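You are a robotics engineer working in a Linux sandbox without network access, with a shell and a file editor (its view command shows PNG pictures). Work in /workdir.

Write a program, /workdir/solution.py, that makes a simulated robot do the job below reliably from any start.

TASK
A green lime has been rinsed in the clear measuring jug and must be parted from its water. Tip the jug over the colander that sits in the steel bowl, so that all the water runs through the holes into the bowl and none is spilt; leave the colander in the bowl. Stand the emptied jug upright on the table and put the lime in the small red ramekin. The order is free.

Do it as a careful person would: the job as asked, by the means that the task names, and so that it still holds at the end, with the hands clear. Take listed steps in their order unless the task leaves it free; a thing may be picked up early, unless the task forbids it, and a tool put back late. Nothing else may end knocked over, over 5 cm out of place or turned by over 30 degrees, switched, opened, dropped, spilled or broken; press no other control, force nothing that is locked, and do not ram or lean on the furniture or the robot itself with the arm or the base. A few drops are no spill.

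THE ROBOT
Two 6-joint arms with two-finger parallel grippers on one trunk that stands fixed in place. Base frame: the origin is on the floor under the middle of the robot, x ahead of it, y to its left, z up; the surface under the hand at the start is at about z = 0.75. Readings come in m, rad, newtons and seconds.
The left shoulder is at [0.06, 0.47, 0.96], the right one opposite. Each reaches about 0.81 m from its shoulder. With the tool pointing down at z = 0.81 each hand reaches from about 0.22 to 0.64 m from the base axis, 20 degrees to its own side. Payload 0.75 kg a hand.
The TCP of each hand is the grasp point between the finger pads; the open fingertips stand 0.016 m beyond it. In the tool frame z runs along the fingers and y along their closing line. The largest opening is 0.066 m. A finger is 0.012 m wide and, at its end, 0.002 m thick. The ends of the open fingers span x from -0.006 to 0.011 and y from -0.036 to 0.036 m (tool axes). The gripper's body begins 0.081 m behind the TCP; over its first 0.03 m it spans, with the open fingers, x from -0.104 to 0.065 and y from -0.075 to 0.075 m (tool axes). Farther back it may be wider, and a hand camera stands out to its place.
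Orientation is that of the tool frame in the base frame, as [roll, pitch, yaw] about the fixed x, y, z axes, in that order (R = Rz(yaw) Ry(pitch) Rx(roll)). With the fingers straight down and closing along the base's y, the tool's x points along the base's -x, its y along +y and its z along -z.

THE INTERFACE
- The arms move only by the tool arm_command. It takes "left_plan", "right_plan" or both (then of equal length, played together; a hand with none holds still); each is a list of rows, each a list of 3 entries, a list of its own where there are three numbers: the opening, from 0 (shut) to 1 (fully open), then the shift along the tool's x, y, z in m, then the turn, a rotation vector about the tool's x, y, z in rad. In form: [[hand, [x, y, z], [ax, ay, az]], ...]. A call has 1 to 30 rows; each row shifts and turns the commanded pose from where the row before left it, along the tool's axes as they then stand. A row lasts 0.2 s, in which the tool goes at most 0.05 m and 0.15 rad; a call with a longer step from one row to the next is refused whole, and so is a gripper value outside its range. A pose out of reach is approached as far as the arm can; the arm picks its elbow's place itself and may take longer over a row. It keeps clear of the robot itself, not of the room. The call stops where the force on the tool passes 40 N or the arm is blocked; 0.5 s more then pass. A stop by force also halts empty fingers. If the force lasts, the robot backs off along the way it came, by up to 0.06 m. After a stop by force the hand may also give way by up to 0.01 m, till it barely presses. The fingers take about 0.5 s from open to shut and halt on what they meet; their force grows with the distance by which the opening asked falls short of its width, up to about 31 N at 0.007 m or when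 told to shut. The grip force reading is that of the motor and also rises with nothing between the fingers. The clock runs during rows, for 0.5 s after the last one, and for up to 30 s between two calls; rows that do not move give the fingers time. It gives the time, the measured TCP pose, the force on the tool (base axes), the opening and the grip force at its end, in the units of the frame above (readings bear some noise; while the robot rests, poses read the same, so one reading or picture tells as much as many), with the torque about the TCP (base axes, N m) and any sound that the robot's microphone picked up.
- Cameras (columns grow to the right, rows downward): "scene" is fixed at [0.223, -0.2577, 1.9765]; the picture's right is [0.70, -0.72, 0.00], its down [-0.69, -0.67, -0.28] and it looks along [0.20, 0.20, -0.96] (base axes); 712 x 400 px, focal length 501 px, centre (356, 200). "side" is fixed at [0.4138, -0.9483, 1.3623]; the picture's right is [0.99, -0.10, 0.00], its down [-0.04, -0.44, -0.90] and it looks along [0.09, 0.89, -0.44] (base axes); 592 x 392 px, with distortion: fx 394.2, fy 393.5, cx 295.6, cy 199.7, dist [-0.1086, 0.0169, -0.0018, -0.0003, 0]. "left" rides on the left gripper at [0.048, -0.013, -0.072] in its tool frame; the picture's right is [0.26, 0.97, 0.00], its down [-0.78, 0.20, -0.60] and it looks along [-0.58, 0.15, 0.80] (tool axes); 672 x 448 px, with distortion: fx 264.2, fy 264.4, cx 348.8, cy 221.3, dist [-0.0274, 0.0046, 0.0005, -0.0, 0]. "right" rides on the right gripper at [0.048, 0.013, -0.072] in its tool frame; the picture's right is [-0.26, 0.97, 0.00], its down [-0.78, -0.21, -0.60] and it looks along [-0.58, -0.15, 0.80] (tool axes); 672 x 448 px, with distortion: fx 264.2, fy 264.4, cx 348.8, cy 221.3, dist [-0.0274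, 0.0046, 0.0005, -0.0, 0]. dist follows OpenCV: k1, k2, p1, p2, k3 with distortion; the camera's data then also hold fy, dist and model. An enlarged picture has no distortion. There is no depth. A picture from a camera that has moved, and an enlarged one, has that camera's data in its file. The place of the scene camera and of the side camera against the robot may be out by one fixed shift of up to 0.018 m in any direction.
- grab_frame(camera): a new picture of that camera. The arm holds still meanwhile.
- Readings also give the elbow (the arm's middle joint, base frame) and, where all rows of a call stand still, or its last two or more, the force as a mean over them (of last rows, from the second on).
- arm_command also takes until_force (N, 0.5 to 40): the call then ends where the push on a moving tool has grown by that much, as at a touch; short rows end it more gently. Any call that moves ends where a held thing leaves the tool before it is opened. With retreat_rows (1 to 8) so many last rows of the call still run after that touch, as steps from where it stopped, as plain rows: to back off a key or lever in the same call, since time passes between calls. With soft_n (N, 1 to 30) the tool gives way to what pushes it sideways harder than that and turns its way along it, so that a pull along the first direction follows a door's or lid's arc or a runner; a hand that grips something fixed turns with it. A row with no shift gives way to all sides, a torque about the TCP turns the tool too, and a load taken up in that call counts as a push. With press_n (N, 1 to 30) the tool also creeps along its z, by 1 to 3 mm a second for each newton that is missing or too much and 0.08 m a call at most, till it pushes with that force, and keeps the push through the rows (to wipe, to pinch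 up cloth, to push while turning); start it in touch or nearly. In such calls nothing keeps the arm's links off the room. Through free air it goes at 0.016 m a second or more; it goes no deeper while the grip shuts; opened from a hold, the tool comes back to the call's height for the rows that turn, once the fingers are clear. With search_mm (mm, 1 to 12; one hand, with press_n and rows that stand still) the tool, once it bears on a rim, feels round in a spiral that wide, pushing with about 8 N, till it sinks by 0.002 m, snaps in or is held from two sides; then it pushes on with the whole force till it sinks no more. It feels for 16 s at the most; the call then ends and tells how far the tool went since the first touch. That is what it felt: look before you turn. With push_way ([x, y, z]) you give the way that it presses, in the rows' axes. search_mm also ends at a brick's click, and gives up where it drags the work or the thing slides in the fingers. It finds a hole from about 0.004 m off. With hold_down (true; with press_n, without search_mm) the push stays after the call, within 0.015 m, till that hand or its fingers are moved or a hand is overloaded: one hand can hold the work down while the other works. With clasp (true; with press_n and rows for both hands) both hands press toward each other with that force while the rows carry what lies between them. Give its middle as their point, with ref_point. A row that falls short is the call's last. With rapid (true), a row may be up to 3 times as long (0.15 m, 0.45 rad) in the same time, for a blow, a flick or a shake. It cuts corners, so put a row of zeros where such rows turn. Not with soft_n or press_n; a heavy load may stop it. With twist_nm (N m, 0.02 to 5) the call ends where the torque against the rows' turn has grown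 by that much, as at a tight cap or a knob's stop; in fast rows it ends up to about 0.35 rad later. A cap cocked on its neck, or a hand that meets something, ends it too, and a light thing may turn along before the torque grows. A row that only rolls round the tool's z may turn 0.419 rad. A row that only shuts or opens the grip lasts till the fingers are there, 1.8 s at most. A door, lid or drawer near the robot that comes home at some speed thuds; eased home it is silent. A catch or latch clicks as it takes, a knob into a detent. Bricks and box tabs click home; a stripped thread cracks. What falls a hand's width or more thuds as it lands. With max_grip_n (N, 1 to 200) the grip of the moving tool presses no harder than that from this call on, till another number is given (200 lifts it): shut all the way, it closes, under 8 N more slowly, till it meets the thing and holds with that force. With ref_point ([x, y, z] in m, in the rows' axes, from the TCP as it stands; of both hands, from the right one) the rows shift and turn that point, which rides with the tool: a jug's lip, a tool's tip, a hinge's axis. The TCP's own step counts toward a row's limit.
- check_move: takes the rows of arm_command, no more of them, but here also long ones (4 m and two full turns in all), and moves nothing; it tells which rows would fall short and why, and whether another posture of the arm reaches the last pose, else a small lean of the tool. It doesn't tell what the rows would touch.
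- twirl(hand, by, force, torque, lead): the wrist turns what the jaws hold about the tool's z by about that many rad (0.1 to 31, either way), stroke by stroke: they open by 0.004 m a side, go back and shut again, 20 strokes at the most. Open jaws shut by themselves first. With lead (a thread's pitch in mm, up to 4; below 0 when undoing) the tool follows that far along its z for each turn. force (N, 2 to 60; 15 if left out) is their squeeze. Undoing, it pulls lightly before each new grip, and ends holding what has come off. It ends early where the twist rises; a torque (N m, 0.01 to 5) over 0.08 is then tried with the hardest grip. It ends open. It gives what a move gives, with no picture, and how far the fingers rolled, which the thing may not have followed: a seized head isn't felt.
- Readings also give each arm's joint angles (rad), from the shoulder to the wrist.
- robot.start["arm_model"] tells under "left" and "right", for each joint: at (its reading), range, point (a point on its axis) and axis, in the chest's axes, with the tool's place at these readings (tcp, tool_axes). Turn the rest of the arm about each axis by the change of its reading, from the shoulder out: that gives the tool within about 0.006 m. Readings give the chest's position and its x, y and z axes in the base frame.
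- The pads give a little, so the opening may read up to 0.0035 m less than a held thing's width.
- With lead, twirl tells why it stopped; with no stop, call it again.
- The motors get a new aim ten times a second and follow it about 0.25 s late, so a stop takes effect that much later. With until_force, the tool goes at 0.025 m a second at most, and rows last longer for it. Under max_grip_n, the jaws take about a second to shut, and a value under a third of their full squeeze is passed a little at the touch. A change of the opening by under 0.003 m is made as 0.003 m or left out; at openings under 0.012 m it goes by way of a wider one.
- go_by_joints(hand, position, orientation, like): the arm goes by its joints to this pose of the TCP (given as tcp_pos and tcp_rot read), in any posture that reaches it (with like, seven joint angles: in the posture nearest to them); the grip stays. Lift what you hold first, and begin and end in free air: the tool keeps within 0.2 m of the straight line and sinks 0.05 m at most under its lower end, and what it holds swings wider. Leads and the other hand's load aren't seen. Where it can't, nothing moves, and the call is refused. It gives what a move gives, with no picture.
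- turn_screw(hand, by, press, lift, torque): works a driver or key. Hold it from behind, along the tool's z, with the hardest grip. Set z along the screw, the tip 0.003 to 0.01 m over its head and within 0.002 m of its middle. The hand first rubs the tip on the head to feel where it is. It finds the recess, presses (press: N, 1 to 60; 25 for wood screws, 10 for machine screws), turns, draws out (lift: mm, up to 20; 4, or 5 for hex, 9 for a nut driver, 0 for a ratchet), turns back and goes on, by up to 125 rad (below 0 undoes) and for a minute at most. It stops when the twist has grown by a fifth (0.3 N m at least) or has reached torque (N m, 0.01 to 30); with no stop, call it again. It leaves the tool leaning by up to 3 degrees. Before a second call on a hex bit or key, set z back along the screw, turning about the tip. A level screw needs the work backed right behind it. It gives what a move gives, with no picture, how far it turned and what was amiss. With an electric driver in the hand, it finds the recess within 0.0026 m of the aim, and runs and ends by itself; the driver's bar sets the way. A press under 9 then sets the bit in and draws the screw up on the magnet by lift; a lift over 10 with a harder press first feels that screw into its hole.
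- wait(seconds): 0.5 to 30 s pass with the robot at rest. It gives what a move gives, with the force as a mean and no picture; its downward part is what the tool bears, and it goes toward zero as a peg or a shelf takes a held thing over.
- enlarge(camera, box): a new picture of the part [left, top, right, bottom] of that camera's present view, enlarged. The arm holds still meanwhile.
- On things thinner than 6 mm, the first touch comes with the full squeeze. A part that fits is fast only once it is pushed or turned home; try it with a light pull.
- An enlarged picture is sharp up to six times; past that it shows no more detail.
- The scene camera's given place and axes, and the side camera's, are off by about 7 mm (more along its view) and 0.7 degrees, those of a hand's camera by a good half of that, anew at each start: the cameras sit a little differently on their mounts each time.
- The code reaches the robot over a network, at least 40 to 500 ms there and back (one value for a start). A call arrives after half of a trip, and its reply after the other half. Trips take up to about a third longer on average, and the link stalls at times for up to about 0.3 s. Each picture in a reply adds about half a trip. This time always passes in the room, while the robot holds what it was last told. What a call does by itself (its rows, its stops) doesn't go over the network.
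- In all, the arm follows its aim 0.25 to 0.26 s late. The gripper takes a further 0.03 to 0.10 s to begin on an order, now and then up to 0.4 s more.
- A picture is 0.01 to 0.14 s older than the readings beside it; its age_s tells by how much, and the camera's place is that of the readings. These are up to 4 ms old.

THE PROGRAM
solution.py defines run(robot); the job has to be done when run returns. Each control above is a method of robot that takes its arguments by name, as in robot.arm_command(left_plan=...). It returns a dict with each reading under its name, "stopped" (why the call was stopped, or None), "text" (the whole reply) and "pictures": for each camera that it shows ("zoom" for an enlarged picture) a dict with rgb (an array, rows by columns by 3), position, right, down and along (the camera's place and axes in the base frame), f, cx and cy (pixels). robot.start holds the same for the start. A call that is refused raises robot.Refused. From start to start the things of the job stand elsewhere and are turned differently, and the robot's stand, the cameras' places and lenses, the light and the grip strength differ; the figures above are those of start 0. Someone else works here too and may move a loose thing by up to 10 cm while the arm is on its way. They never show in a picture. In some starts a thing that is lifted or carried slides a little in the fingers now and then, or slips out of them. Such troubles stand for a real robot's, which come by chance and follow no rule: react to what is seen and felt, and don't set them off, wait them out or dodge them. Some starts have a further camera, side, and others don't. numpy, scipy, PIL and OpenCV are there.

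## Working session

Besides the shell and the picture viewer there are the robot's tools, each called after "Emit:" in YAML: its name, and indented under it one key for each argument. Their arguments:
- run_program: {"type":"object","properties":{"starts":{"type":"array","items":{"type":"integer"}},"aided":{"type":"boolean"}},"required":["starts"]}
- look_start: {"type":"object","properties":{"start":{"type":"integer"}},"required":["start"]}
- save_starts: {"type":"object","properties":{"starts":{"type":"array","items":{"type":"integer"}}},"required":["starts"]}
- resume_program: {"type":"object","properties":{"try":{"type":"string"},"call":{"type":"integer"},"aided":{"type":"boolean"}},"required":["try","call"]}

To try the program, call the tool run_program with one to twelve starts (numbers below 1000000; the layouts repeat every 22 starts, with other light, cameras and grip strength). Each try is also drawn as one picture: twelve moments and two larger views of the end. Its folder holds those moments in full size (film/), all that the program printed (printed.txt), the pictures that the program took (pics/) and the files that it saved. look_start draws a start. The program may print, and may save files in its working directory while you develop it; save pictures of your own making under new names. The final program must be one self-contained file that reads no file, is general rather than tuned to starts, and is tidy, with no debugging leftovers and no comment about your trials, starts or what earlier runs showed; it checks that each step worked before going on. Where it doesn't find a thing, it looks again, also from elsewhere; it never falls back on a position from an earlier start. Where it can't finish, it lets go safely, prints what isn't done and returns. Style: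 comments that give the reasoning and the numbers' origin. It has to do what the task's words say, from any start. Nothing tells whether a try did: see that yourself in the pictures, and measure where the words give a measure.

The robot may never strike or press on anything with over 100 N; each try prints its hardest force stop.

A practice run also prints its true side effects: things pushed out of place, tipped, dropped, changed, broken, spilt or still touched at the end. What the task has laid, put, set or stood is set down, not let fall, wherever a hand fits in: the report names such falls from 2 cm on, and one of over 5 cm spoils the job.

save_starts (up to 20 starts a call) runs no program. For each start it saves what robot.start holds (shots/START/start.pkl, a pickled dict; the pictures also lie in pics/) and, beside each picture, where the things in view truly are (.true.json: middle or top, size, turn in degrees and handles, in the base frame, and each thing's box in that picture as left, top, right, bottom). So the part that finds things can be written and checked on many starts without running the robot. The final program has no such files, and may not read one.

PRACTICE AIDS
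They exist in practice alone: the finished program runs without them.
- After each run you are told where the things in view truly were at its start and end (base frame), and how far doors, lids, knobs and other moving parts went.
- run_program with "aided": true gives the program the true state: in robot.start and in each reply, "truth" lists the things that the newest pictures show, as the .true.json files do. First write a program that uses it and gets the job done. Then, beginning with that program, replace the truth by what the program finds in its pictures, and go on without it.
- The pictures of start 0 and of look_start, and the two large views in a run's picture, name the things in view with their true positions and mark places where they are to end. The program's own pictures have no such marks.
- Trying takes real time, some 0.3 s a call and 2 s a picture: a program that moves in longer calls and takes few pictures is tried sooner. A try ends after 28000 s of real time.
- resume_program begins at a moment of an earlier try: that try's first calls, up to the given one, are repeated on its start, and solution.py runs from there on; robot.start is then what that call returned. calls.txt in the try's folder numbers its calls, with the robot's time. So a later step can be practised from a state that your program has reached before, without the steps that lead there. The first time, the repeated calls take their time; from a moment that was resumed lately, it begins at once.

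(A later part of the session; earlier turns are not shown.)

```bash
cd /workdir; cmp solution.py dev/final.py && echo same; wc solution.py; ls runs | tail -15; cat solution.py
```

```text
same
 1060  6834 52102 solution.py
027_start73
027_start75
027_start77
027_start81
028_start110
028_start111
028_start112
028_start113
028_start114
028_start115
028_start116
028_start117
028_start118
028_start119
028_start120
"""Drain a lime through the colander, stand the jug back and put the lime in the ramekin.

The right hand pinches the jug's wall, tips water and lime into the colander and stands the jug
where it was. The left hand then carries the lime from the colander to the ramekin.

The overhead camera finds things to a few centimetres. The hand cameras then measure them against
the fingers, which cancels the error of the arms' own readings. A step that fails a check raises
Setback: the hands get clear, and the step begins again with a fresh look.

Lengths are in m and angles in rad. A pose is (position, rotation matrix) in the base frame.
"""
import copy
from collections import namedtuple

import cv2
import numpy as np
from scipy.spatial.transform import Rotation

X, Y, Z = np.eye(3)

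# Measured on the things themselves: heights above the floor, and radii from each thing's axis.
# The place of a vessel is the middle of its rim.
TABLE = 0.75
JUG_TOP, JUG_RIM, JUG_FOOT, JUG_SPOUT, JUG_HANDLE = 0.895, 0.06, 0.05, 0.0715, 0.1015
BOWL_TOP, BOWL_RIM, COLANDER_TOP = 0.875, 0.13, 0.887
RAMEKIN_TOP, RAMEKIN_RIM, RAMEKIN_INSIDE = 0.796, 0.0428, 0.0375
LIME_RADII = np.array([0.028, 0.0235, 0.0235])
LIME_ON_TABLE, LIME_IN_COLANDER = 0.776, 0.807  # its middle; jug and ramekin add only 2 to 4 mm
JUG_HEIGHT = JUG_TOP - TABLE

# Sections (radius, height) of what a hand has to keep off: the colander's inside, its handles
# and the table beyond; and the ramekin as a solid block.
BOWL_SECTION = np.array([[0, 0.782], [0.056, 0.782], [0.082, 0.807], [0.096, 0.826],
                         [0.105, 0.85], [0.109, COLANDER_TOP], [0.15, COLANDER_TOP],
                         [0.152, TABLE], [2, TABLE]]) - [0, BOWL_TOP]
RAMEKIN_SECTION = np.array([[0, RAMEKIN_TOP], [0.045, RAMEKIN_TOP], [0.046, TABLE],
                            [2, TABLE]]) - [0, RAMEKIN_TOP]

FULL_GAP = 0.066  # of the fingers
PADS = np.array([0.001, 0, 0.004])  # where a lime sits best between them, in the tool frame
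FREE_HEIGHT = 0.96  # here the fingertips, or a held lime, pass 3 cm over the jug and the colander
ROUNDS = 8  # of looking and acting, for each step


class Setback(Exception):
    """A step did not work out."""


# ---------------------------------------------------------------------------------- geometry

# The tool's axes when it points along the base's x and closes along its y.
LEVEL = np.array([[0, 0, 1], [0, 1, 0], [-1, 0, 0]])


def rotation(vector):
    return Rotation.from_rotvec(vector).as_matrix()


def rotation_vector(matrix):
    return Rotation.from_matrix(matrix).as_rotvec()


def length(vector):
    return np.linalg.norm(vector, axis=-1)


def unit(vector):
    return vector / length(vector)[..., None]


def flat(vector):
    return vector[..., :3] * [1, 1, 0]


def heading(vector):
    return np.arctan2(vector[..., 1], vector[..., 0])


def aim(towards, pitch):
    """The tool's rotation when it points to this heading, by pitch below the level."""
    return Rotation.from_euler("ZY", [towards, pitch]).as_matrix() @ LEVEL


def circle(count):
    angles = np.arange(count) * 2 * np.pi / count
    return np.stack([np.cos(angles), np.sin(angles), np.zeros(count)], -1)


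def lattice(*ticks):
    return np.stack(np.meshgrid(*ticks), -1).reshape(-1, len(ticks))


def yawed(vectors, yaws):
    """The vectors turned about z, once for each of the yaws."""
    cos, sin = np.cos(yaws)[:, None], np.sin(yaws)[:, None]
    x, y, z = np.moveaxis(vectors, -1, 0)
    return np.stack(np.broadcast_arrays(cos * x - sin * y, sin * x + cos * y, z), -1)


def between(start, end, step, turn):
    """Evenly spaced poses after start up to end, at most step and turn apart."""
    shift, twist = end[0] - start[0], rotation_vector(start[1].T @ end[1])
    count = int(np.ceil(max(1, length(shift) / step, length(twist) / turn)))
    return [(start[0] + part * shift, start[1] @ rotation(part * twist))
            for part in np.arange(1, count + 1) / count]


def apart(a, b):
    """How much two poses differ; a turn counts as the shift that it makes 0.1 m out."""
    return length(a[0] - b[0]) + 0.1 * length(rotation_vector(a[1] @ b[1].T))


def nearest(poses, pose):
    return int(np.argmin([apart(other, pose) for other in poses]))


def clearance(points, place, section):
    """How far the points are from a round thing with this section; negative inside it."""
    spot = np.stack([length(flat(points - place)), points[..., 2] - place[2]], -1)
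    distance = np.inf
    for a, b in zip(section, section[1:]):
        part = np.clip((spot - a) @ (b - a) / length(b - a) ** 2, 0, 1)
        distance = np.minimum(distance, length(spot - a - part[..., None] * (b - a)))
    return np.where(spot[..., 1] < np.interp(spot[..., 0], *section.T), -distance, distance)


def finger_points(gap, side):
    """The corners of one wedge-shaped finger, in the tool frame, from its tip to its root."""
    return np.array([[0.003 + edge * (0.005 + 0.18 * back),
                      side * (gap / 2 + face * (0.002 + 0.45 * back)), 0.016 - back]
                     for back in (0, 0.026, 0.07) for edge in (-1, 1) for face in (0, 1)])


def hand_points(sign):
    """Points on the gripper's crossbar, camera, motor, neck and wrist, in the tool frame."""
    return np.vstack([lattice((-0.03, 0, 0.03), (-0.075, 0, 0.075), (-0.115, -0.098, -0.081)),
                      lattice((0.04, 0.066), (-sign * 0.003, -sign * 0.029), (-0.1, -0.07)),
                      lattice((-0.104, -0.06), (-0.022, 0.022), (-0.135, -0.095)),
                      lattice((-0.03, 0.03), (-0.028, 0.028), (-0.17, -0.13)),
                      0.04 * circle(8) - 0.2 * Z])


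# ------------------------------------------------------------------------------------ seeing
# Things are found by their outlines. An outline function gives, for each of many places and for
# the camera's position: points on the edge, the outward direction there, a feature that is higher
# inside than outside, and the step in that feature that makes a clear edge.

def bowl_outline(places, eye):
    yield places[:, None] + BOWL_RIM * circle(60), circle(60), "grey", 0.3


def ramekin_outline(places, eye):
    """The edge between the white inside and the red outside."""
    for feature, step in (("not red", 0.2), ("grey", 0.4)):
        yield places[:, None] + RAMEKIN_RIM * circle(32), circle(32), feature, step


def lime_outline(places, eye):
    """The silhouette of a ball, or of an ellipsoid if the places include its long axis' yaw."""
    has_yaw = places.shape[1] > 3
    yaws = places[:, 3] if has_yaw else np.zeros(len(places))
    radii = LIME_RADII if has_yaw else LIME_RADII.mean()
    sight = yawed((eye - places[:, :3])[:, None], -yaws) / radii
    far, sight = length(sight)[..., None], unit(sight)
    across = unit(np.cross(sight, Y + 0.5 * X))  # any direction that no camera looks along
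    around = circle(42)[:, :1] * across + circle(42)[:, 1:2] * np.cross(sight, across)
    edge = (sight / far + np.sqrt(np.maximum(1 - far ** -2, 0)) * around) * radii
    edge, outward = places[:, None, :3] + yawed(edge, yaws), yawed(around, yaws)
    yield edge, outward, "green", 0.3
    yield edge[:, ::3], outward[:, ::3], "any", 0.5  # in the hand's shadow it has little colour


# The middle line of the jug's handle, a band 23 mm wide and 7 mm thick; the spout points along x.
HANDLE_LINE = np.array([[-0.068, 0, -0.012], [-0.078, 0, -0.013], [-0.087, 0, -0.015]]
                       + [[-0.097, 0, z] for z in np.linspace(-0.027, -0.09, 5)])
FLARE = (JUG_RIM - JUG_FOOT) / JUG_HEIGHT
WALL_STEP = 0.15  # each layer of the jug's clear wall greys the table by about this much


def seen_from_outside(places, eye):
    """Where round the jug the camera sees the outside of its wall."""
    out = circle(48)
    return ((out - FLARE * Z) * (eye - places[:, None, :3] - JUG_RIM * out)).sum(-1)[..., None] > 0


def rim_outline(places, eye):
    """The jug's rim; with spout and handle if the places include the spout's yaw."""
    middle, out, radius = places[:, None, :3], circle(48), JUG_RIM
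    if places.shape[1] > 3:
        yaws = places[:, 3]
        from_spout = length(out - yawed(X, yaws))[..., None]
        radius = JUG_RIM + (JUG_SPOUT - JUG_RIM) * np.exp(-(from_spout / 0.32) ** 2)
        line = middle + yawed(HANDLE_LINE, yaws)
        across = unit(np.cross(eye - line, np.gradient(line, axis=1)))
        half = 0.0035 + 0.008 * abs((across * yawed(Y, yaws)).sum(-1))[..., None]
        for side in (-1, 1):
            yield line + side * half * across, side * across, "grey", WALL_STEP
    # Where the wall is seen from outside, its extra layer lies outside the rim's ellipse.
    yield (middle + radius * out, np.where(seen_from_outside(places, eye), -out, out),
           "grey", WALL_STEP)


def jug_outline(places, eye):
    """The rim, the near part of the foot, and the two lines where the sight grazes the wall."""
    yield from rim_outline(places, eye)
    middle, sight = places[:, None], eye - places
    yield (middle + JUG_FOOT * circle(24) - JUG_HEIGHT * Z,
           circle(24) * seen_from_outside(places, eye)[:, ::2], "grey", WALL_STEP)
    grazing = (JUG_RIM + FLARE * sight[:, 2]) / length(flat(sight))  # over 1: it looks straight in
    drops = JUG_HEIGHT * np.linspace(0.1, 0.9, 8)[:, None]
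    for side in (-1, 1):
        out = yawed(X, heading(sight) + side * np.arccos(np.minimum(grazing, 1)))
        yield (middle + (JUG_RIM - FLARE * drops) * out - drops * Z,
               out * (grazing < 1)[:, None, None], "grey", WALL_STEP)


def full_jug_outline(places, eye):
    """The jug is faint from afar, so its water and the lime in it count as well."""
    yield from jug_outline(places, eye)
    level = places[:, None] + (LIME_ON_TABLE - JUG_TOP) * Z
    yield level + JUG_FOOT * circle(16), circle(16), "grey", WALL_STEP
    yield level + LIME_RADII.mean() * circle(24), circle(24), "green", 0.1  # dull behind the wall


def finger_outline(shifts, eye):
    """The edges of the open fingers that the hand's camera sees, in the tool frame."""
    for side in (-1, 1):
        back = np.linspace(0.002, 0.04, 7)[:, None]
        tip = np.array([0, side * FULL_GAP / 2, 0.016])
        ridge = tip + [0.0085, side * 0.002, 0] + back * [0.19, side * 0.45, -1]
        pad = np.vstack([tip - 0.002 * X + back * [-0.17, 0, -1],
                         tip + np.outer([0, 0.003, 0.0065], X)])
        yield shifts[:, None] + ridge, X, "dark", 0.6
        yield shifts[:, None] + pad, -side * Y, "dark", 0.6


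class View:
    """One picture as a pinhole camera. Its features are ratios of colours, which shade and
    exposure leave alone: steel, china and plastic are greyer than the table, the lime greener."""

    def __init__(self, picture):
        rgb, self.focal = picture["rgb"], picture["f"]
        self.middle = np.array([picture["cx"], picture["cy"]])
        self.eye = np.array(picture["position"], float)
        self.axes = np.array([picture[name] for name in ("right", "down", "along")], float)
        if picture.get("dist") is not None:
            lens = [[self.focal, 0, picture["cx"]], [0, picture["fy"], picture["cy"]], [0, 0, 1]]
            rgb = cv2.undistort(rgb, np.array(lens, float), np.array(picture["dist"], float))
        r, g, b = np.log(rgb.astype(np.float32) + 10).transpose(2, 0, 1)  # 10 calms the grain
        hue = g - 0.7 * r - 0.3 * b  # about 0 for the table and for all that is grey
        self.features = {"grey": b - r, "green": np.maximum(hue, 0), "not red": hue, "dark": -g,
                         "any": g}
        self.visible = np.ones(g.shape, np.float32)

    def placed(self, eye, axes):
        """The same picture with its camera at another place, or given in another frame."""
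        view = copy.copy(self)
        view.eye, view.axes, view.visible = eye, axes, np.ones_like(self.visible)
        return view

    def pixels(self, points):
        local = (points - self.eye) @ self.axes.T
        return self.middle + self.focal * local[..., :2] / np.maximum(local[..., 2:], 0.005)

    def hide(self, points):
        """Leave out what lies behind these points' hull, with a margin of 8 pixels."""
        hull = cv2.convexHull(self.pixels(points).astype(np.int32))
        cv2.fillConvexPoly(self.visible, hull, 0)
        cv2.polylines(self.visible, [hull], True, 0, 16)

    def scores(self, outline, places, width):
        """For each place, the share of the outline that shows an edge within this width."""
        distance = max((places[:, :3].mean(0) - self.eye) @ self.axes[2], 0.05)
        blur = max(0.5 * width * self.focal / distance, 0.7)
        images, scores = {}, []
        for batch in np.array_split(places, len(places) // 4000 + 1):
            votes = []
            for points, outward, feature, clear_step in outline(batch, self.eye):
                if feature not in images:
                    images[feature] = cv2.GaussianBlur(self.features[feature], (0, 0), blur)
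                sides = [self.pixels(points + way * width * outward).astype(np.float32)
                         for way in (-1, 1)]
                inner, outer = (cv2.remap(images[feature], uv, None, cv2.INTER_LINEAR)
                                for uv in sides)
                seen = np.minimum(*(cv2.remap(self.visible, uv, None, cv2.INTER_LINEAR)
                                    for uv in sides)) > 0.99
                step = abs(inner - outer) if feature == "any" else inner - outer
                votes.append(np.tanh(step / clear_step) * seen)
            scores.append(np.hstack(votes).mean(1))
        return np.concatenate(scores)

    def fit(self, outline, guess, reach, coarse, fine, avoid=(), lever=0.08, pull=0):
        """The best place within reach of the guess, and its score, by ever finer grids.

        avoid lists (place, radius) to keep out of. A fourth coordinate is a yaw; lever is how
        far it moves the outline for each rad. pull is the handicap of a place 1 cm off the guess.
        """
        reach = np.array(reach, float)
        scale = np.array([1, 1, 1, lever])[:len(reach)]

        def grid(span, step):
            counts = np.ceil(span * scale / step - 1e-6)
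            return lattice(*(np.arange(-n, n + 1) for n in counts)) * step / scale

        def rate(places, step):
            strays = length((places - guess)[:, :3]) / 0.01
            return self.scores(outline, places, 1.2 * step) - pull * strays ** 2

        step, places = coarse, guess + grid(reach, coarse)
        for place, radius in avoid:
            places = places[length(flat(places) - flat(place)) > radius]
        scores = rate(places, step)
        while step > fine:
            peaks = []
            for _ in range(6 if step == coarse else 3):  # a blurred picture may rank them wrongly
< truncated lines 334-763 >
...ht = Arm(robot, "left"), Arm(robot, "right")
        self.pour = None  # how the jug is held
        self.tipped = False
        self.keep_off = []  # where the jug stands, for the search for the lime
        self.pick = None  # the pose in which the lime was taken
        self.bowl = None  # its place as the left hand saw it

    def attempt(self, step):
        """Repeat a step, each time with a fresh look, till it sees that its work is done."""
        for _ in range(ROUNDS):
            try:
                self.clear()
                if step():
                    return True
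            except Setback as why:
                print(f"Setback: {why}.")
        return False

    def clear(self):
        """Stand the jug down if it is held, and take both hands out of the way."""
        if self.right.holding():
            self.stand_jug()
        self.left.park()
        self.right.park()

    def let_go(self):
        """True if the hands are empty; else lay the lime back where it came from."""
        arm = self.left
        if not arm.holding():
            return True
        p, R = self.pick
        arm.swing(arm.above(p, R, FREE_HEIGHT - p[2]), R)
        arm.follow([(arm.above(p, R, height), R) for height in (0.08, 0.05, 0.025, 0.005)])
        arm.open(FULL_GAP)
        return False

    # Finding things

    def zoom(self, view, place, radius):
        """An enlarged part of the overhead camera's view, around a place."""
        size = np.array(view.visible.shape[::-1])
        half = size / size[1] * radius * view.focal / ((place - view.eye) @ view.axes[2])
        middle = np.clip(view.pixels(place), 0, size)
        box = np.r_[np.maximum(middle - half, 0), np.minimum(middle + half, size)].astype(int)
        return View(self.robot.enlarge(camera="scene", box=box.tolist())["pictures"]["zoom"])

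    def overhead(self):
        return View(self.robot.grab_frame(camera="scene")["pictures"]["scene"])

    def spot(self, thing, avoid, arm=None):
        """Search all that the arms can reach, from overhead or from a hand where it is."""
        view, avoid = arm.look() if arm else self.overhead(), list(avoid)
        for _ in range(3):
            guess = view.fit(thing.outline, [0.5, 0, thing.height], [0.35, 0.55, 0],
                             thing.step, 0.004, avoid)[0]
            # A hand's camera is close already, but reads degrees off, and so the height too.
            close = view if arm else self.zoom(view, guess, thing.radius)
            place, score = close.fit(thing.outline, guess, [0.024, 0.024, 0.024 if arm else 0],
                                     0.006, 0.003)
            if score > thing.enough:
                return Sighting(place, close)
            avoid.append((guess, 0.06))
        return None

    def find(self, thing, avoid=()):
        """Look from overhead, then from each hand, held high at two places."""
        found = self.spot(thing, avoid)
        for arm in (self.right, self.left):
            for y in (0.35, 0.1):
                if found is None:
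                    arm.swing(np.array([0.25, arm.sign * y, 1.12]), aim(0, np.pi / 2))
                    found = self.spot(thing, avoid, arm)
            arm.park()
        if found is None:
            raise Setback(f"the {thing.name} is nowhere to be seen")
        return found

    def survey(self):
        bowl = self.find(BOWL)
        return bowl, self.find(RAMEKIN, [(bowl.place, BOWL_RIM + 0.02)])

    @staticmethod
    def look_down(arm, place):
        """A view of a place and 15 cm around it, from as steeply above as the arm easily gets."""
        for pitch in np.radians([90, 80, 70, 60, 50]):
            pose = arm.viewpoint(flat(place) + 0.84 * Z, aim(heading(place - arm.shoulder), pitch),
                                 0.28, 0.2)
            if length(arm.wrist(*pose)) < 0.56:
                break
        arm.swing(*pose)
        return arm.look()

    # The jug

    def drain(self):
        """True if the jug has been tipped, stands upright and the lime is out; else tip it."""
        bowl, ramekin = self.survey()
        jug = self.find(EMPTY_JUG if self.tipped else FULL_JUG,
                        [(bowl.place, BOWL_RIM + 0.03), (ramekin.place, 0.09)])
        self.keep_off = [(jug.place, JUG_HANDLE)]
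        if self.tipped and (self.lime_in_colander(bowl) or self.spot(LIME, self.keep_off)):
            return True
        self.plan_pour(jug.place, bowl.place)
        self.take_jug()
        self.tip_jug(bowl.place)
        self.stand_jug()
        return False

    def plan_pour(self, jug, bowl):
        """The overhead camera may be 4 cm off, so the hand takes its own look at both things."""
        arm = self.right
        aim_at = measure(self.look_down(arm, bowl), "bowl", bowl_outline, bowl, [0.06, 0.06, 0.008],
                         0.008, 0.002, 0.25)
        jug = jug + flat(aim_at - bowl)
        jug, yaw = measure_jug(self.look_down(arm, jug), jug, 0, np.pi)
        # A deep pinch has more to spare if the jug slides; a shallow one gives a lime that has
        # stayed behind more room to pass.
        self.pour = Pour.best(arm, jug, yaw, aim_at, 0.02 if self.tipped else 0.03)

    def take_jug(self):
        """Pinch the jug's wall and lift it till its foot clears the colander."""
        arm, pour = self.right, self.pour
        p, R = pour.grasp()
        # The last place that shows the whole rim. Only from steeply above is it told from the foot.
        steep = aim(heading(R[:, 2]), np.radians(78))
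        arm.swing(arm.pulled_in(p - 0.11 * steep[:, 2], steep, arm.REACH), steep)
        pour.jug, pour.yaw = measure_jug(arm.look(), pour.jug, pour.yaw, 0.15)
        # The rim's seen height and its known one each meet the fingers within about 5 mm.
        pour.jug[2] = (pour.jug[2] + JUG_TOP) / 2
        p, R = pour.grasp()
        arm.go(p - 0.09 * R[:, 2], R)
        arm.go(p - 0.06 * R[:, 2], R)
        arm.go(p, R, step=0.02, learn=False)
        if length(arm.error()[:3]) > 0.012:
            raise Setback("a finger met the jug's rim")
        arm.close(0.001)  # the wall reads 2 mm or more
        # A jug that has begun to slide can only be saved by standing it down at once.
        for pose in between((p, R), pour.way()[0], 0.02, 0.1):
            arm.go(*pose, step=0.01)
            self.check_hold()

    def check_hold(self):
        """The pads reach 16 mm past the TCP, so a hold 12 mm deep can still take a slide."""
        self.pour.measure_depth()
        if self.pour.depth < 0.012:
            raise Setback("the jug has slid too far down the fingers")

    def tip_jug(self, bowl_seen):
        """Carry the jug over the colander and tip it till water and lime are out."""
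        arm, pour = self.right, self.pour
        way = pour.way()
        arm.follow(way[:pour.OVER_BOWL + 1], step=0.025, turn=0.08)
        self.check_hold()
        # Last chance before water runs. The arm leaves enough of the bowl in view from overhead.
        bowl, score = self.zoom(self.overhead(), bowl_seen, 0.25).fit(
            bowl_outline, bowl_seen, [0.12, 0.12, 0], 0.006, 0.0015)
        if score > BOWL.enough and length(bowl - bowl_seen) > 0.015:
            raise Setback("the bowl has been moved")
        # About 12 degrees a second keep the stream calm. The break at 83 degrees corrects the
        # sag before the lime rolls.
        way = pour.way()
        arm.follow(way[pour.OVER_BOWL + 1:9], step=0.02, turn=0.045)
        arm.follow(way[9:], step=0.02, turn=0.04)
        self.robot.wait(seconds=2)  # for the last drops
        self.tipped = True

    def stand_jug(self):
        """Bring the jug back from wherever it is and let go of it on the table."""
        arm, pour = self.right, self.pour
        way = pour.way()
        reached = nearest(way, arm.pose())
        if reached > 0:
            arm.follow(way[2:reached][::-1], turn=0.1)
            arm.swing(*way[0], step=0.035)
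            pour.measure_depth()
        p, R = pour.grasp()
        for height in (0.045, 0.03):
            if arm.goal[0][2] > p[2] + height:
                arm.go(p + height * Z, R, step=0.025)
        # Friction hides the jug's weight in the force reading. But in small steps the free arm
        # keeps within 2 mm of its goal, so a lag of 5 mm means that the table bears the jug.
        for height in np.arange(arm.goal[0][2] - p[2] - 0.006, -0.04, -0.006):
            arm.go(p + height * Z, R, learn=False)
            if arm.error()[2] < -0.005:
                break
        arm.goal = arm.pose()[0], R
        arm.open(0.025)  # the jug settles on its foot while the fingers still guard it
        arm.open(FULL_GAP)
        arm.rise()

    # The lime

    def serve(self):
        """True if the lime lies in the ramekin; else put it there."""
        bowl, ramekin = self.survey()
        if not self.left.holding():
            if lime_near(ramekin.view, ramekin.place, LIME_ON_TABLE + 0.004, 0.025):
                return True
            self.take_lime(bowl, ramekin)
        self.place_lime(bowl.place, ramekin.place)
        return False

    @staticmethod
    def lime_in_colander(bowl):
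        return lime_near(bowl.view, bowl.place, LIME_IN_COLANDER, 0.08)

    def take_lime(self, bowl, ramekin):
        """Take the lime from the colander, or from the table if it has fallen there."""
        arm = self.left
        lime, view = self.lime_in_colander(bowl) or self.find(LIME, self.keep_off)
        yaw = view.fit(lime_outline, [*lime, 0], [0.004, 0.004, 0, 1.5], 0.002, 0.001,
                       lever=0.008)[0][3]
        others = [(bowl.place - flat(lime), BOWL_SECTION),
                  (ramekin.place - flat(lime), RAMEKIN_SECTION)]
        height = lime[2]
        if 0.08 < length(flat(lime - bowl.place)) < 0.18:  # the colander's handles reach to 0.15
            raise Setback("the lime lies too close to the bowl for the hand")

        def across_the_lime(R):
            """Its long axis nearly fills the open fingers."""
            along = R[:, :, 1] @ rotation(yaw * Z) @ X
            span = 2 * np.hypot(LIME_RADII[1], 0.018 * along)
            return 2 * (span - 2 * LIME_RADII[1]) + 0.01 * lean(R)

        def plan(near=None):
            """The other things keep their places around the lime, wherever the hand sees it."""
            obstacles = [(place + lime - height * Z, section) for place, section in others]
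            return plan_reach(arm, lime, PADS, FULL_GAP, obstacles, across_the_lime, near)

        def look_closely(guess):
            """Its mirror image in the steel can make it seem larger, and so 2 cm nearer. The pull
            towards the guess, which has the known height, prevents that."""
            return measure(arm.look(), "lime", lime_outline, [*guess, yaw],
                           [0.024, 0.024, 0.018, 0], 0.003, 0.001, 0.18, pull=0.03)[:3]

        lime = from_afar = measure(self.look_down(arm, lime), "lime", lime_outline, lime,
                                   [0.12, 0.12, 0], 0.005, 0.0025, 0.25)
        p, R = plan()
        arm.swing(arm.above(p, R, 0.14), R)
        arm.go(arm.above(p, R, 0.07), R)
        lime = look_closely(from_afar)
        p, R = plan(near=R)
        arm.go(arm.above(p, R, 0.045), R)
        lime = look_closely((lime + from_afar) / 2)
        self.bowl = others[0][0] + lime - height * Z
        self.grip_lime(lime - R @ PADS, R)
        arm.rise()

    def grip_lime(self, p, R):
        """Friction may stop the hand short, and the lime may roll as the fingers close. Held by
        the pads' edge it would work loose, so the hand then moves by the error and grips anew."""
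        arm = self.left
        arm.go(arm.above(p, R, 0.025), R)
        for _ in range(3):
            arm.go(p, R, step=0.015, learn=False)
            self.pick = p, R
            arm.close(0.03, max_grip_n=15)  # it reads 40 mm or more, and weighs under 1 N
            error = arm.held_lime(arm.look()) - PADS
            if length(error) < 0.009:  # the pads are up to 17 mm wide and end 12 mm further on
                return
            arm.open(FULL_GAP)
            p = p + R @ error
        raise Setback("the lime does not sit on the pads")

    def place_lime(self, bowl_seen, ramekin):
        """Lower the lime into the ramekin as far as the fingers fit, looking again on the way."""
        arm = self.left
        gap = arm.width() + 0.006  # the pads give by up to 3.5 mm; the rest frees the lime

        def sink(held):
            """How far below the rim the lime's middle goes. The wedge-shaped fingers must have room
            to open, with 3 mm to spare; from there, the lime has 7 to 16 mm left to the bottom."""
            tips = (RAMEKIN_INSIDE - gap / 2 - 0.002) / 0.45 - 0.003
            return np.clip(tips - (0.016 - held[2]), -0.001, 0.008) * Z

        def plan(held, bowl, near=None):
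            return plan_reach(arm, ramekin - sink(held), held, gap, [(bowl, BOWL_SECTION)],
                              lambda R: 0.04 * lean(R), near)

        R = plan(PADS, bowl_seen)[1]
        arm.swing(*arm.viewpoint(ramekin, R, 0.24, 0.4, across=-0.5))  # beside the held lime
        view = arm.look()
        ramekin = measure(view, "ramekin", ramekin_outline, ramekin, [0.12, 0.12, 0],
                          0.004, 0.002, 0.25)
        ramekin = measure(view, "ramekin", ramekin_outline, ramekin, [0.016, 0.016, 0.02],
                          0.002, 0.001, 0.3)
        p, R = plan(arm.held_lime(view), self.bowl, near=R)
        for height in (0.11, 0.05):
            arm.go(arm.above(p, R, height), R)
            view = arm.look()
            ramekin = measure(view, "ramekin", ramekin_outline, ramekin, [0.02, 0.02, 0.012],
                              0.002, 0.001, 0.3)
            held = arm.held_lime(view)  # it may slide on the way
            p = ramekin - sink(held) - R @ held
        arm.go(arm.above(p, R, 0.025), R)
        arm.go(p, R, step=0.015, learn=False)
        # The fingers open on as they rise. Where the rim stops them, they give way before the next
        # step: wedged in it, they would lift the ramekin.
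        for height, wider in ((0.008, 0), (0.016, 0.005), (0.024, 0.01)):
            arm.open(gap + wider)
            if arm.width() < arm.gap - 0.001:
                arm.open(arm.width() - 0.003)
            arm.go(arm.above(p, R, height), R, learn=False)
        arm.rise()


def run(robot):
    job = Job(robot)
    undone = []
    if not job.attempt(job.drain):
        undone.append("emptying the jug over the colander and standing it upright")
    if not (job.tipped and job.attempt(job.serve)):  # till then, the lime is in the jug
        undone.append("putting the lime in the ramekin")
    if not job.attempt(job.let_go):
        undone.append("taking the hands clear")
    print("Not done: " + "; ".join(undone) + "." if undone else "Done.")
```

Emit:
run_program:
  starts: [121,122,123,124,125,126,127,128,129,130,131]

```text
start 121: the program ran to its end; ended at 141 s after 102 calls; force stops 0; side effects: none; picture: runs/029_start121/film.png
truly, at the start (base frame, m): measuring jug middle [0.541, -0.185, 0.822], turned 90.0 degrees; steel mixing bowl middle [0.581, 0.08, 0.812], turned 90.0 degrees; side table top top [0.52, 0.08, 0.75], turned 90.0 degrees; lime middle [0.541, -0.2, 0.777], turned 90.0 degrees; ramekin middle [0.606, 0.326, 0.773], turned 147.0 degrees; colander middle [0.581, 0.08, 0.824], turned 90.0 degrees
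truly, at the end (base frame, m): measuring jug middle [0.539, -0.193, 0.822], turned 83.0 degrees; steel mixing bowl middle [0.581, 0.08, 0.812], turned 91.0 degrees; side table top top [0.52, 0.08, 0.75], turned 90.0 degrees; lime middle [0.606, 0.329, 0.779], turned 15.0 degrees; ramekin middle [0.606, 0.326, 0.773], turned 148.0 degrees
Done.

start 122: the program ran to its end; ended at 152 s after 100 calls; force stops 0; side effects: none; picture: runs/029_start122/film.png
truly, at the start (base frame, m): measuring jug middle [0.38, -0.325, 0.822], turned 90.0 degrees; steel mixing bowl middle [0.42, -0.06, 0.812], turned 90.0 degrees; side table top top [0.52, -0.02, 0.75], turned 90.0 degrees; lime middle [0.38, -0.34, 0.777], turned 90.0 degrees; ramekin middle [0.388, 0.352, 0.773], turned 150.0 degrees; colander middle [0.42, -0.06, 0.824], turned 90.0 degrees
truly, at the end (base frame, m): measuring jug middle [0.392, -0.314, 0.822], turned 88.0 degrees; steel mixing bowl middle [0.42, -0.06, 0.812], turned 90.0 degrees; side table top top [0.52, -0.02, 0.75], turned 90.0 degrees; lime middle [0.389, 0.352, 0.779], turned 146.0 degrees; ramekin middle [0.388, 0.352, 0.773], turned 150.0 degrees
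Done.

start 123: the program ran to its end; ended at 134 s after 100 calls; force stops 0; side effects: none; picture: runs/029_start123/film.png
truly, at the start (base frame, m): measuring jug middle [0.43, -0.225, 0.822], turned 90.0 degrees; steel mixing bowl middle [0.47, 0.04, 0.812], turned 90.0 degrees; lime middle [0.43, -0.24, 0.777], turned 90.0 degrees; ramekin middle [0.332, 0.339, 0.773], turned 23.0 degrees; colander middle [0.47, 0.04, 0.824], turned 90.0 degrees
truly, at the end (base frame, m): measuring jug middle [0.426, -0.212, 0.822], turned 103.0 degrees; steel mixing bowl middle [0.47, 0.04, 0.812], turned 90.0 degrees; lime middle [0.323, 0.338, 0.782], turned -15.0 degrees; ramekin middle [0.332, 0.339, 0.773], turned 23.0 degrees
Done.

start 124: the program ran to its end; ended at 150 s after 99 calls; force stops 0; side effects: none; picture: runs/029_start124/film.png
truly, at the start (base frame, m): measuring jug middle [0.366, -0.235, 0.822], turned 90.0 degrees; steel mixing bowl middle [0.406, 0.03, 0.812], turned 90.0 degrees; side table top top [0.57, 0.03, 0.75], turned 90.0 degrees; lime middle [0.366, -0.25, 0.777], turned 90.0 degrees; ramekin middle [0.306, 0.412, 0.773], turned 178.0 degrees; colander middle [0.406, 0.03, 0.824], turned 90.0 degrees
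truly, at the end (base frame, m): measuring jug middle [0.379, -0.22, 0.822], turned 97.0 degrees; steel mixing bowl middle [0.406, 0.03, 0.812], turned 90.0 degrees; side table top top [0.57, 0.03, 0.75], turned 90.0 degrees; lime middle [0.307, 0.415, 0.781], turned -8.0 degrees; ramekin middle [0.307, 0.414, 0.773], turned -180.0 degrees
Done.

start 125: the program ran to its end; ended at 178 s after 131 calls; force stops 0; side effects: none; picture: runs/029_start125/film.png
truly, at the start (base frame, m): measuring jug middle [0.43, -0.161, 0.822], turned 90.0 degrees; steel mixing bowl middle [0.47, 0.104, 0.812], turned 90.0 degrees; side table top top [0.57, -0.02, 0.75], turned 90.0 degrees; lime middle [0.43, -0.176, 0.777], turned 90.0 degrees; ramekin middle [0.31, 0.38, 0.773], turned 53.0 degrees; colander middle [0.47, 0.104, 0.824], turned 90.0 degrees
truly, at the end (base frame, m): measuring jug middle [0.414, -0.134, 0.822], turned 116.0 degrees; steel mixing bowl middle [0.47, 0.104, 0.812], turned 90.0 degrees; side table top top [0.57, -0.02, 0.75], turned 90.0 degrees; lime middle [0.308, 0.379, 0.781], turned 163.0 degrees; ramekin middle [0.306, 0.378, 0.773], turned 56.0 degrees
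Setback: the jug has slid too far down the fingers.
Done.

start 126: the program ran to its end; ended at 148 s after 101 calls; force stops 0; side effects: none; picture: runs/029_start126/film.png
truly, at the start (base frame, m): measuring jug middle [0.344, -0.185, 0.822], turned 90.0 degrees; steel mixing bowl middle [0.384, 0.08, 0.812], turned 90.0 degrees; side table top top [0.52, 0.08, 0.75], turned 90.0 degrees; lime middle [0.344, -0.2, 0.777], turned 90.0 degrees; ramekin middle [0.407, 0.403, 0.773], turned 79.0 degrees; colander middle [0.384, 0.08, 0.824], turned 90.0 degrees
truly, at the end (base frame, m): measuring jug middle [0.342, -0.178, 0.822], turned 91.0 degrees; steel mixing bowl middle [0.384, 0.08, 0.812], turned 90.0 degrees; side table top top [0.52, 0.08, 0.75], turned 90.0 degrees; lime middle [0.408, 0.404, 0.782], turned -28.0 degrees; ramekin middle [0.407, 0.403, 0.773], turned 79.0 degrees
Done.

start 127: the program ran to its end; ended at 152 s after 100 calls; force stops 0; side effects: none; picture: runs/029_start127/film.png
truly, at the start (base frame, m): measuring jug middle [0.38, -0.164, 0.822], turned 90.0 degrees; steel mixing bowl middle [0.42, 0.101, 0.812], turned 90.0 degrees; side table top top [0.52, 0.03, 0.75], turned 90.0 degrees; lime middle [0.38, -0.179, 0.777], turned 90.0 degrees; ramekin middle [0.412, 0.393, 0.773], turned -14.0 degrees; colander middle [0.42, 0.101, 0.824], turned 90.0 degrees
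truly, at the end (base frame, m): measuring jug middle [0.392, -0.165, 0.822], turned 100.0 degrees; steel mixing bowl middle [0.42, 0.101, 0.812], turned 90.0 degrees; side table top top [0.52, 0.03, 0.75], turned 90.0 degrees; lime middle [0.408, 0.391, 0.781], turned 1.0 degrees; ramekin middle [0.412, 0.393, 0.773], turned -14.0 degrees
Done.

start 128: the program ran to its end; ended at 130 s after 104 calls; force stops 0; side effects: none; picture: runs/029_start128/film.png
truly, at the start (base frame, m): measuring jug middle [0.38, -0.267, 0.822], turned 90.0 degrees; steel mixing bowl middle [0.42, -0.002, 0.812], turned 90.0 degrees; side table top top [0.52, 0.03, 0.75], turned 90.0 degrees; lime middle [0.38, -0.282, 0.777], turned 90.0 degrees; ramekin middle [0.312, 0.375, 0.773], turned 177.0 degrees; colander middle [0.42, -0.002, 0.824], turned 90.0 degrees
truly, at the end (base frame, m): measuring jug middle [0.398, -0.279, 0.822], turned 72.0 degrees; steel mixing bowl middle [0.424, 0.004, 0.812], turned 89.0 degrees; side table top top [0.52, 0.03, 0.75], turned 90.0 degrees; lime middle [0.317, 0.376, 0.781], turned 156.0 degrees; ramekin middle [0.312, 0.375, 0.773], turned 177.0 degrees
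Done.

start 129: the program ran to its end; ended at 138 s after 99 calls; force stops 0; side effects: none; picture: runs/029_start129/film.png
truly, at the start (base frame, m): measuring jug middle [0.478, -0.235, 0.822], turned 90.0 degrees; steel mixing bowl middle [0.518, 0.03, 0.812], turned 90.0 degrees; side table top top [0.52, 0.03, 0.75], turned 90.0 degrees; lime middle [0.478, -0.25, 0.777], turned 90.0 degrees; ramekin middle [0.55, 0.352, 0.773], turned -103.0 degrees; colander middle [0.518, 0.03, 0.824], turned 90.0 degrees
truly, at the end (base frame, m): measuring jug middle [0.483, -0.202, 0.822], turned 120.0 degrees; steel mixing bowl middle [0.518, 0.03, 0.812], turned 90.0 degrees; side table top top [0.52, 0.03, 0.75], turned 90.0 degrees; lime middle [0.542, 0.356, 0.782], turned -27.0 degrees; ramekin middle [0.55, 0.352, 0.773], turned -103.0 degrees
Done.

start 130: the program ran to its end; ended at 159 s after 100 calls; force stops 0; side effects: none; picture: runs/029_start130/film.png
truly, at the start (base frame, m): measuring jug middle [0.43, -0.32, 0.822], turned 90.0 degrees; steel mixing bowl middle [0.47, -0.055, 0.812], turned 90.0 degrees; side table top top [0.57, 0.03, 0.75], turned 90.0 degrees; lime middle [0.43, -0.335, 0.777], turned 90.0 degrees; ramekin middle [0.357, 0.206, 0.773], turned -143.0 degrees; colander middle [0.47, -0.055, 0.824], turned 90.0 degrees
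truly, at the end (base frame, m): measuring jug middle [0.444, -0.305, 0.822], turned 96.0 degrees; steel mixing bowl middle [0.471, -0.056, 0.812], turned 90.0 degrees; side table top top [0.57, 0.03, 0.75], turned 90.0 degrees; lime middle [0.35, 0.212, 0.782], turned -173.0 degrees; ramekin middle [0.357, 0.205, 0.773], turned -144.0 degrees
Done.

start 131: the program ran to its end; ended at 131 s after 100 calls; force stops 0; side effects: none; picture: runs/029_start131/film.png
truly, at the start (base frame, m): measuring jug middle [0.377, -0.335, 0.822], turned 90.0 degrees; steel mixing bowl middle [0.417, -0.07, 0.812], turned 90.0 degrees; side table top top [0.62, -0.07, 0.75], turned 90.0 degrees; lime middle [0.377, -0.35, 0.777], turned 90.0 degrees; ramekin middle [0.361, 0.332, 0.773], turned -146.0 degrees; colander middle [0.417, -0.07, 0.824], turned 90.0 degrees
truly, at the end (base frame, m): measuring jug middle [0.383, -0.328, 0.822], turned 90.0 degrees; steel mixing bowl middle [0.417, -0.07, 0.812], turned 90.0 degrees; side table top top [0.62, -0.07, 0.75], turned 90.0 degrees; lime middle [0.349, 0.337, 0.781], turned 80.0 degrees; ramekin middle [0.361, 0.333, 0.773], turned -145.0 degrees
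Done.
```

View /workdir/runs/028_start113/film.png

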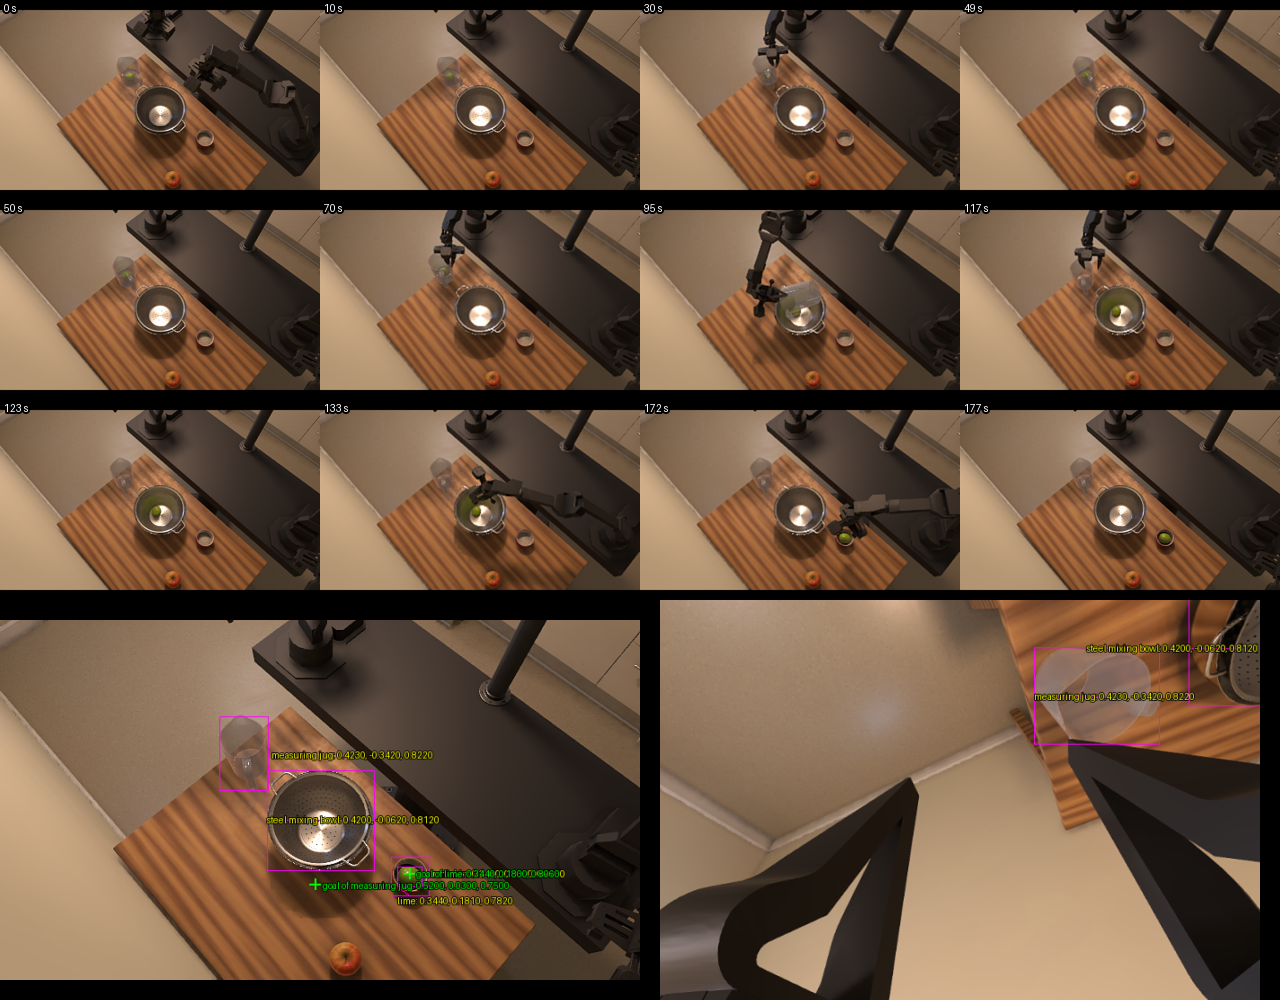

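```bash
cd /workdir; ls runs/029_start129 runs/029_start129/film; ls runs/029_start129/pics | head -50; for d in runs/028_* runs/029_*; do echo "$d: $(tr '\n' '|' < $d/printed.txt)"; done; cat dev/mont.py
```

```text
runs/029_start129:
calls.txt
film
film.png
pics
printed.txt
solution.py

runs/029_start129/film:
00_0s.png
01_9s.png
02_21s.png
03_33s.png
04_46s.png
05_71s.png
06_87s.png
07_89s.png
08_101s.png
09_115s.png
10_137s.png
11_138s.png
000_left.json
000_left.png
000_right.json
000_right.png
000_scene.json
000_scene.png
000_side.json
000_side.png
004_scene.json
004_scene.png
005_zoom.json
005_zoom.png
006_scene.json
006_scene.png
007_zoom.json
007_zoom.png
008_scene.json
008_scene.png
009_zoom.json
009_zoom.png
012_right.json
012_right.png
014_right.json
014_right.png
017_right.json
017_right.png
024_right.json
024_right.png
026_right.json
026_right.png
028_right.json
028_right.png
031_right.json
031_right.png
033_right.json
033_right.png
035_right.json
035_right.png
037_right.json
037_right.png
040_right.json
040_right.png
042_right.json
042_right.png
045_right.json
045_right.png
046_scene.json
046_scene.png
047_zoom.json
047_zoom.png
runs/028_start110: Done.|
runs/028_start111: Done.|
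runs/028_start112: Done.|
runs/028_start113: Setback: the jug has slid too far down the fingers.|Done.|
runs/028_start114: Done.|
runs/028_start115: Done.|
runs/028_start116: Setback: the jug has slid too far down the fingers.|Done.|
runs/028_start117: Done.|
runs/028_start118: Done.|
runs/028_start119: Done.|
runs/028_start120: Done.|
runs/029_start121: Done.|
runs/029_start122: Done.|
runs/029_start123: Done.|
runs/029_start124: Done.|
runs/029_start125: Setback: the jug has slid too far down the fingers.|Done.|
runs/029_start126: Done.|
runs/029_start127: Done.|
runs/029_start128: Done.|
runs/029_start129: Done.|
runs/029_start130: Done.|
runs/029_start131: Done.|
import sys,cv2,numpy as np
def mont(files,out,cols=3,scale=1.0,labels=None):
    ims=[cv2.imread(f) if isinstance(f,str) else f for f in files]
    ims=[cv2.resize(i,None,fx=scale,fy=scale,interpolation=cv2.INTER_AREA) for i in ims]
    h=max(i.shape[0] for i in ims);w=max(i.shape[1] for i in ims)
    rows=(len(ims)+cols-1)//cols
    M=np.zeros((rows*h,cols*w,3),np.uint8)
    for k,i in enumerate(ims):
        i=i.copy()
        lab=labels[k] if labels else (files[k][-28:] if isinstance(files[k],str) else str(k))
        cv2.putText(i,str(lab),(4,14),0,0.45,(0,255,255),1)
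        M[k//cols*h:k//cols*h+i.shape[0],k%cols*w:k%cols*w+i.shape[1]]=i
    cv2.imwrite(out,M)
if __name__=='__main__':
    mont(sys.argv[4:],sys.argv[1],int(sys.argv[2]),float(sys.argv[3]))
```

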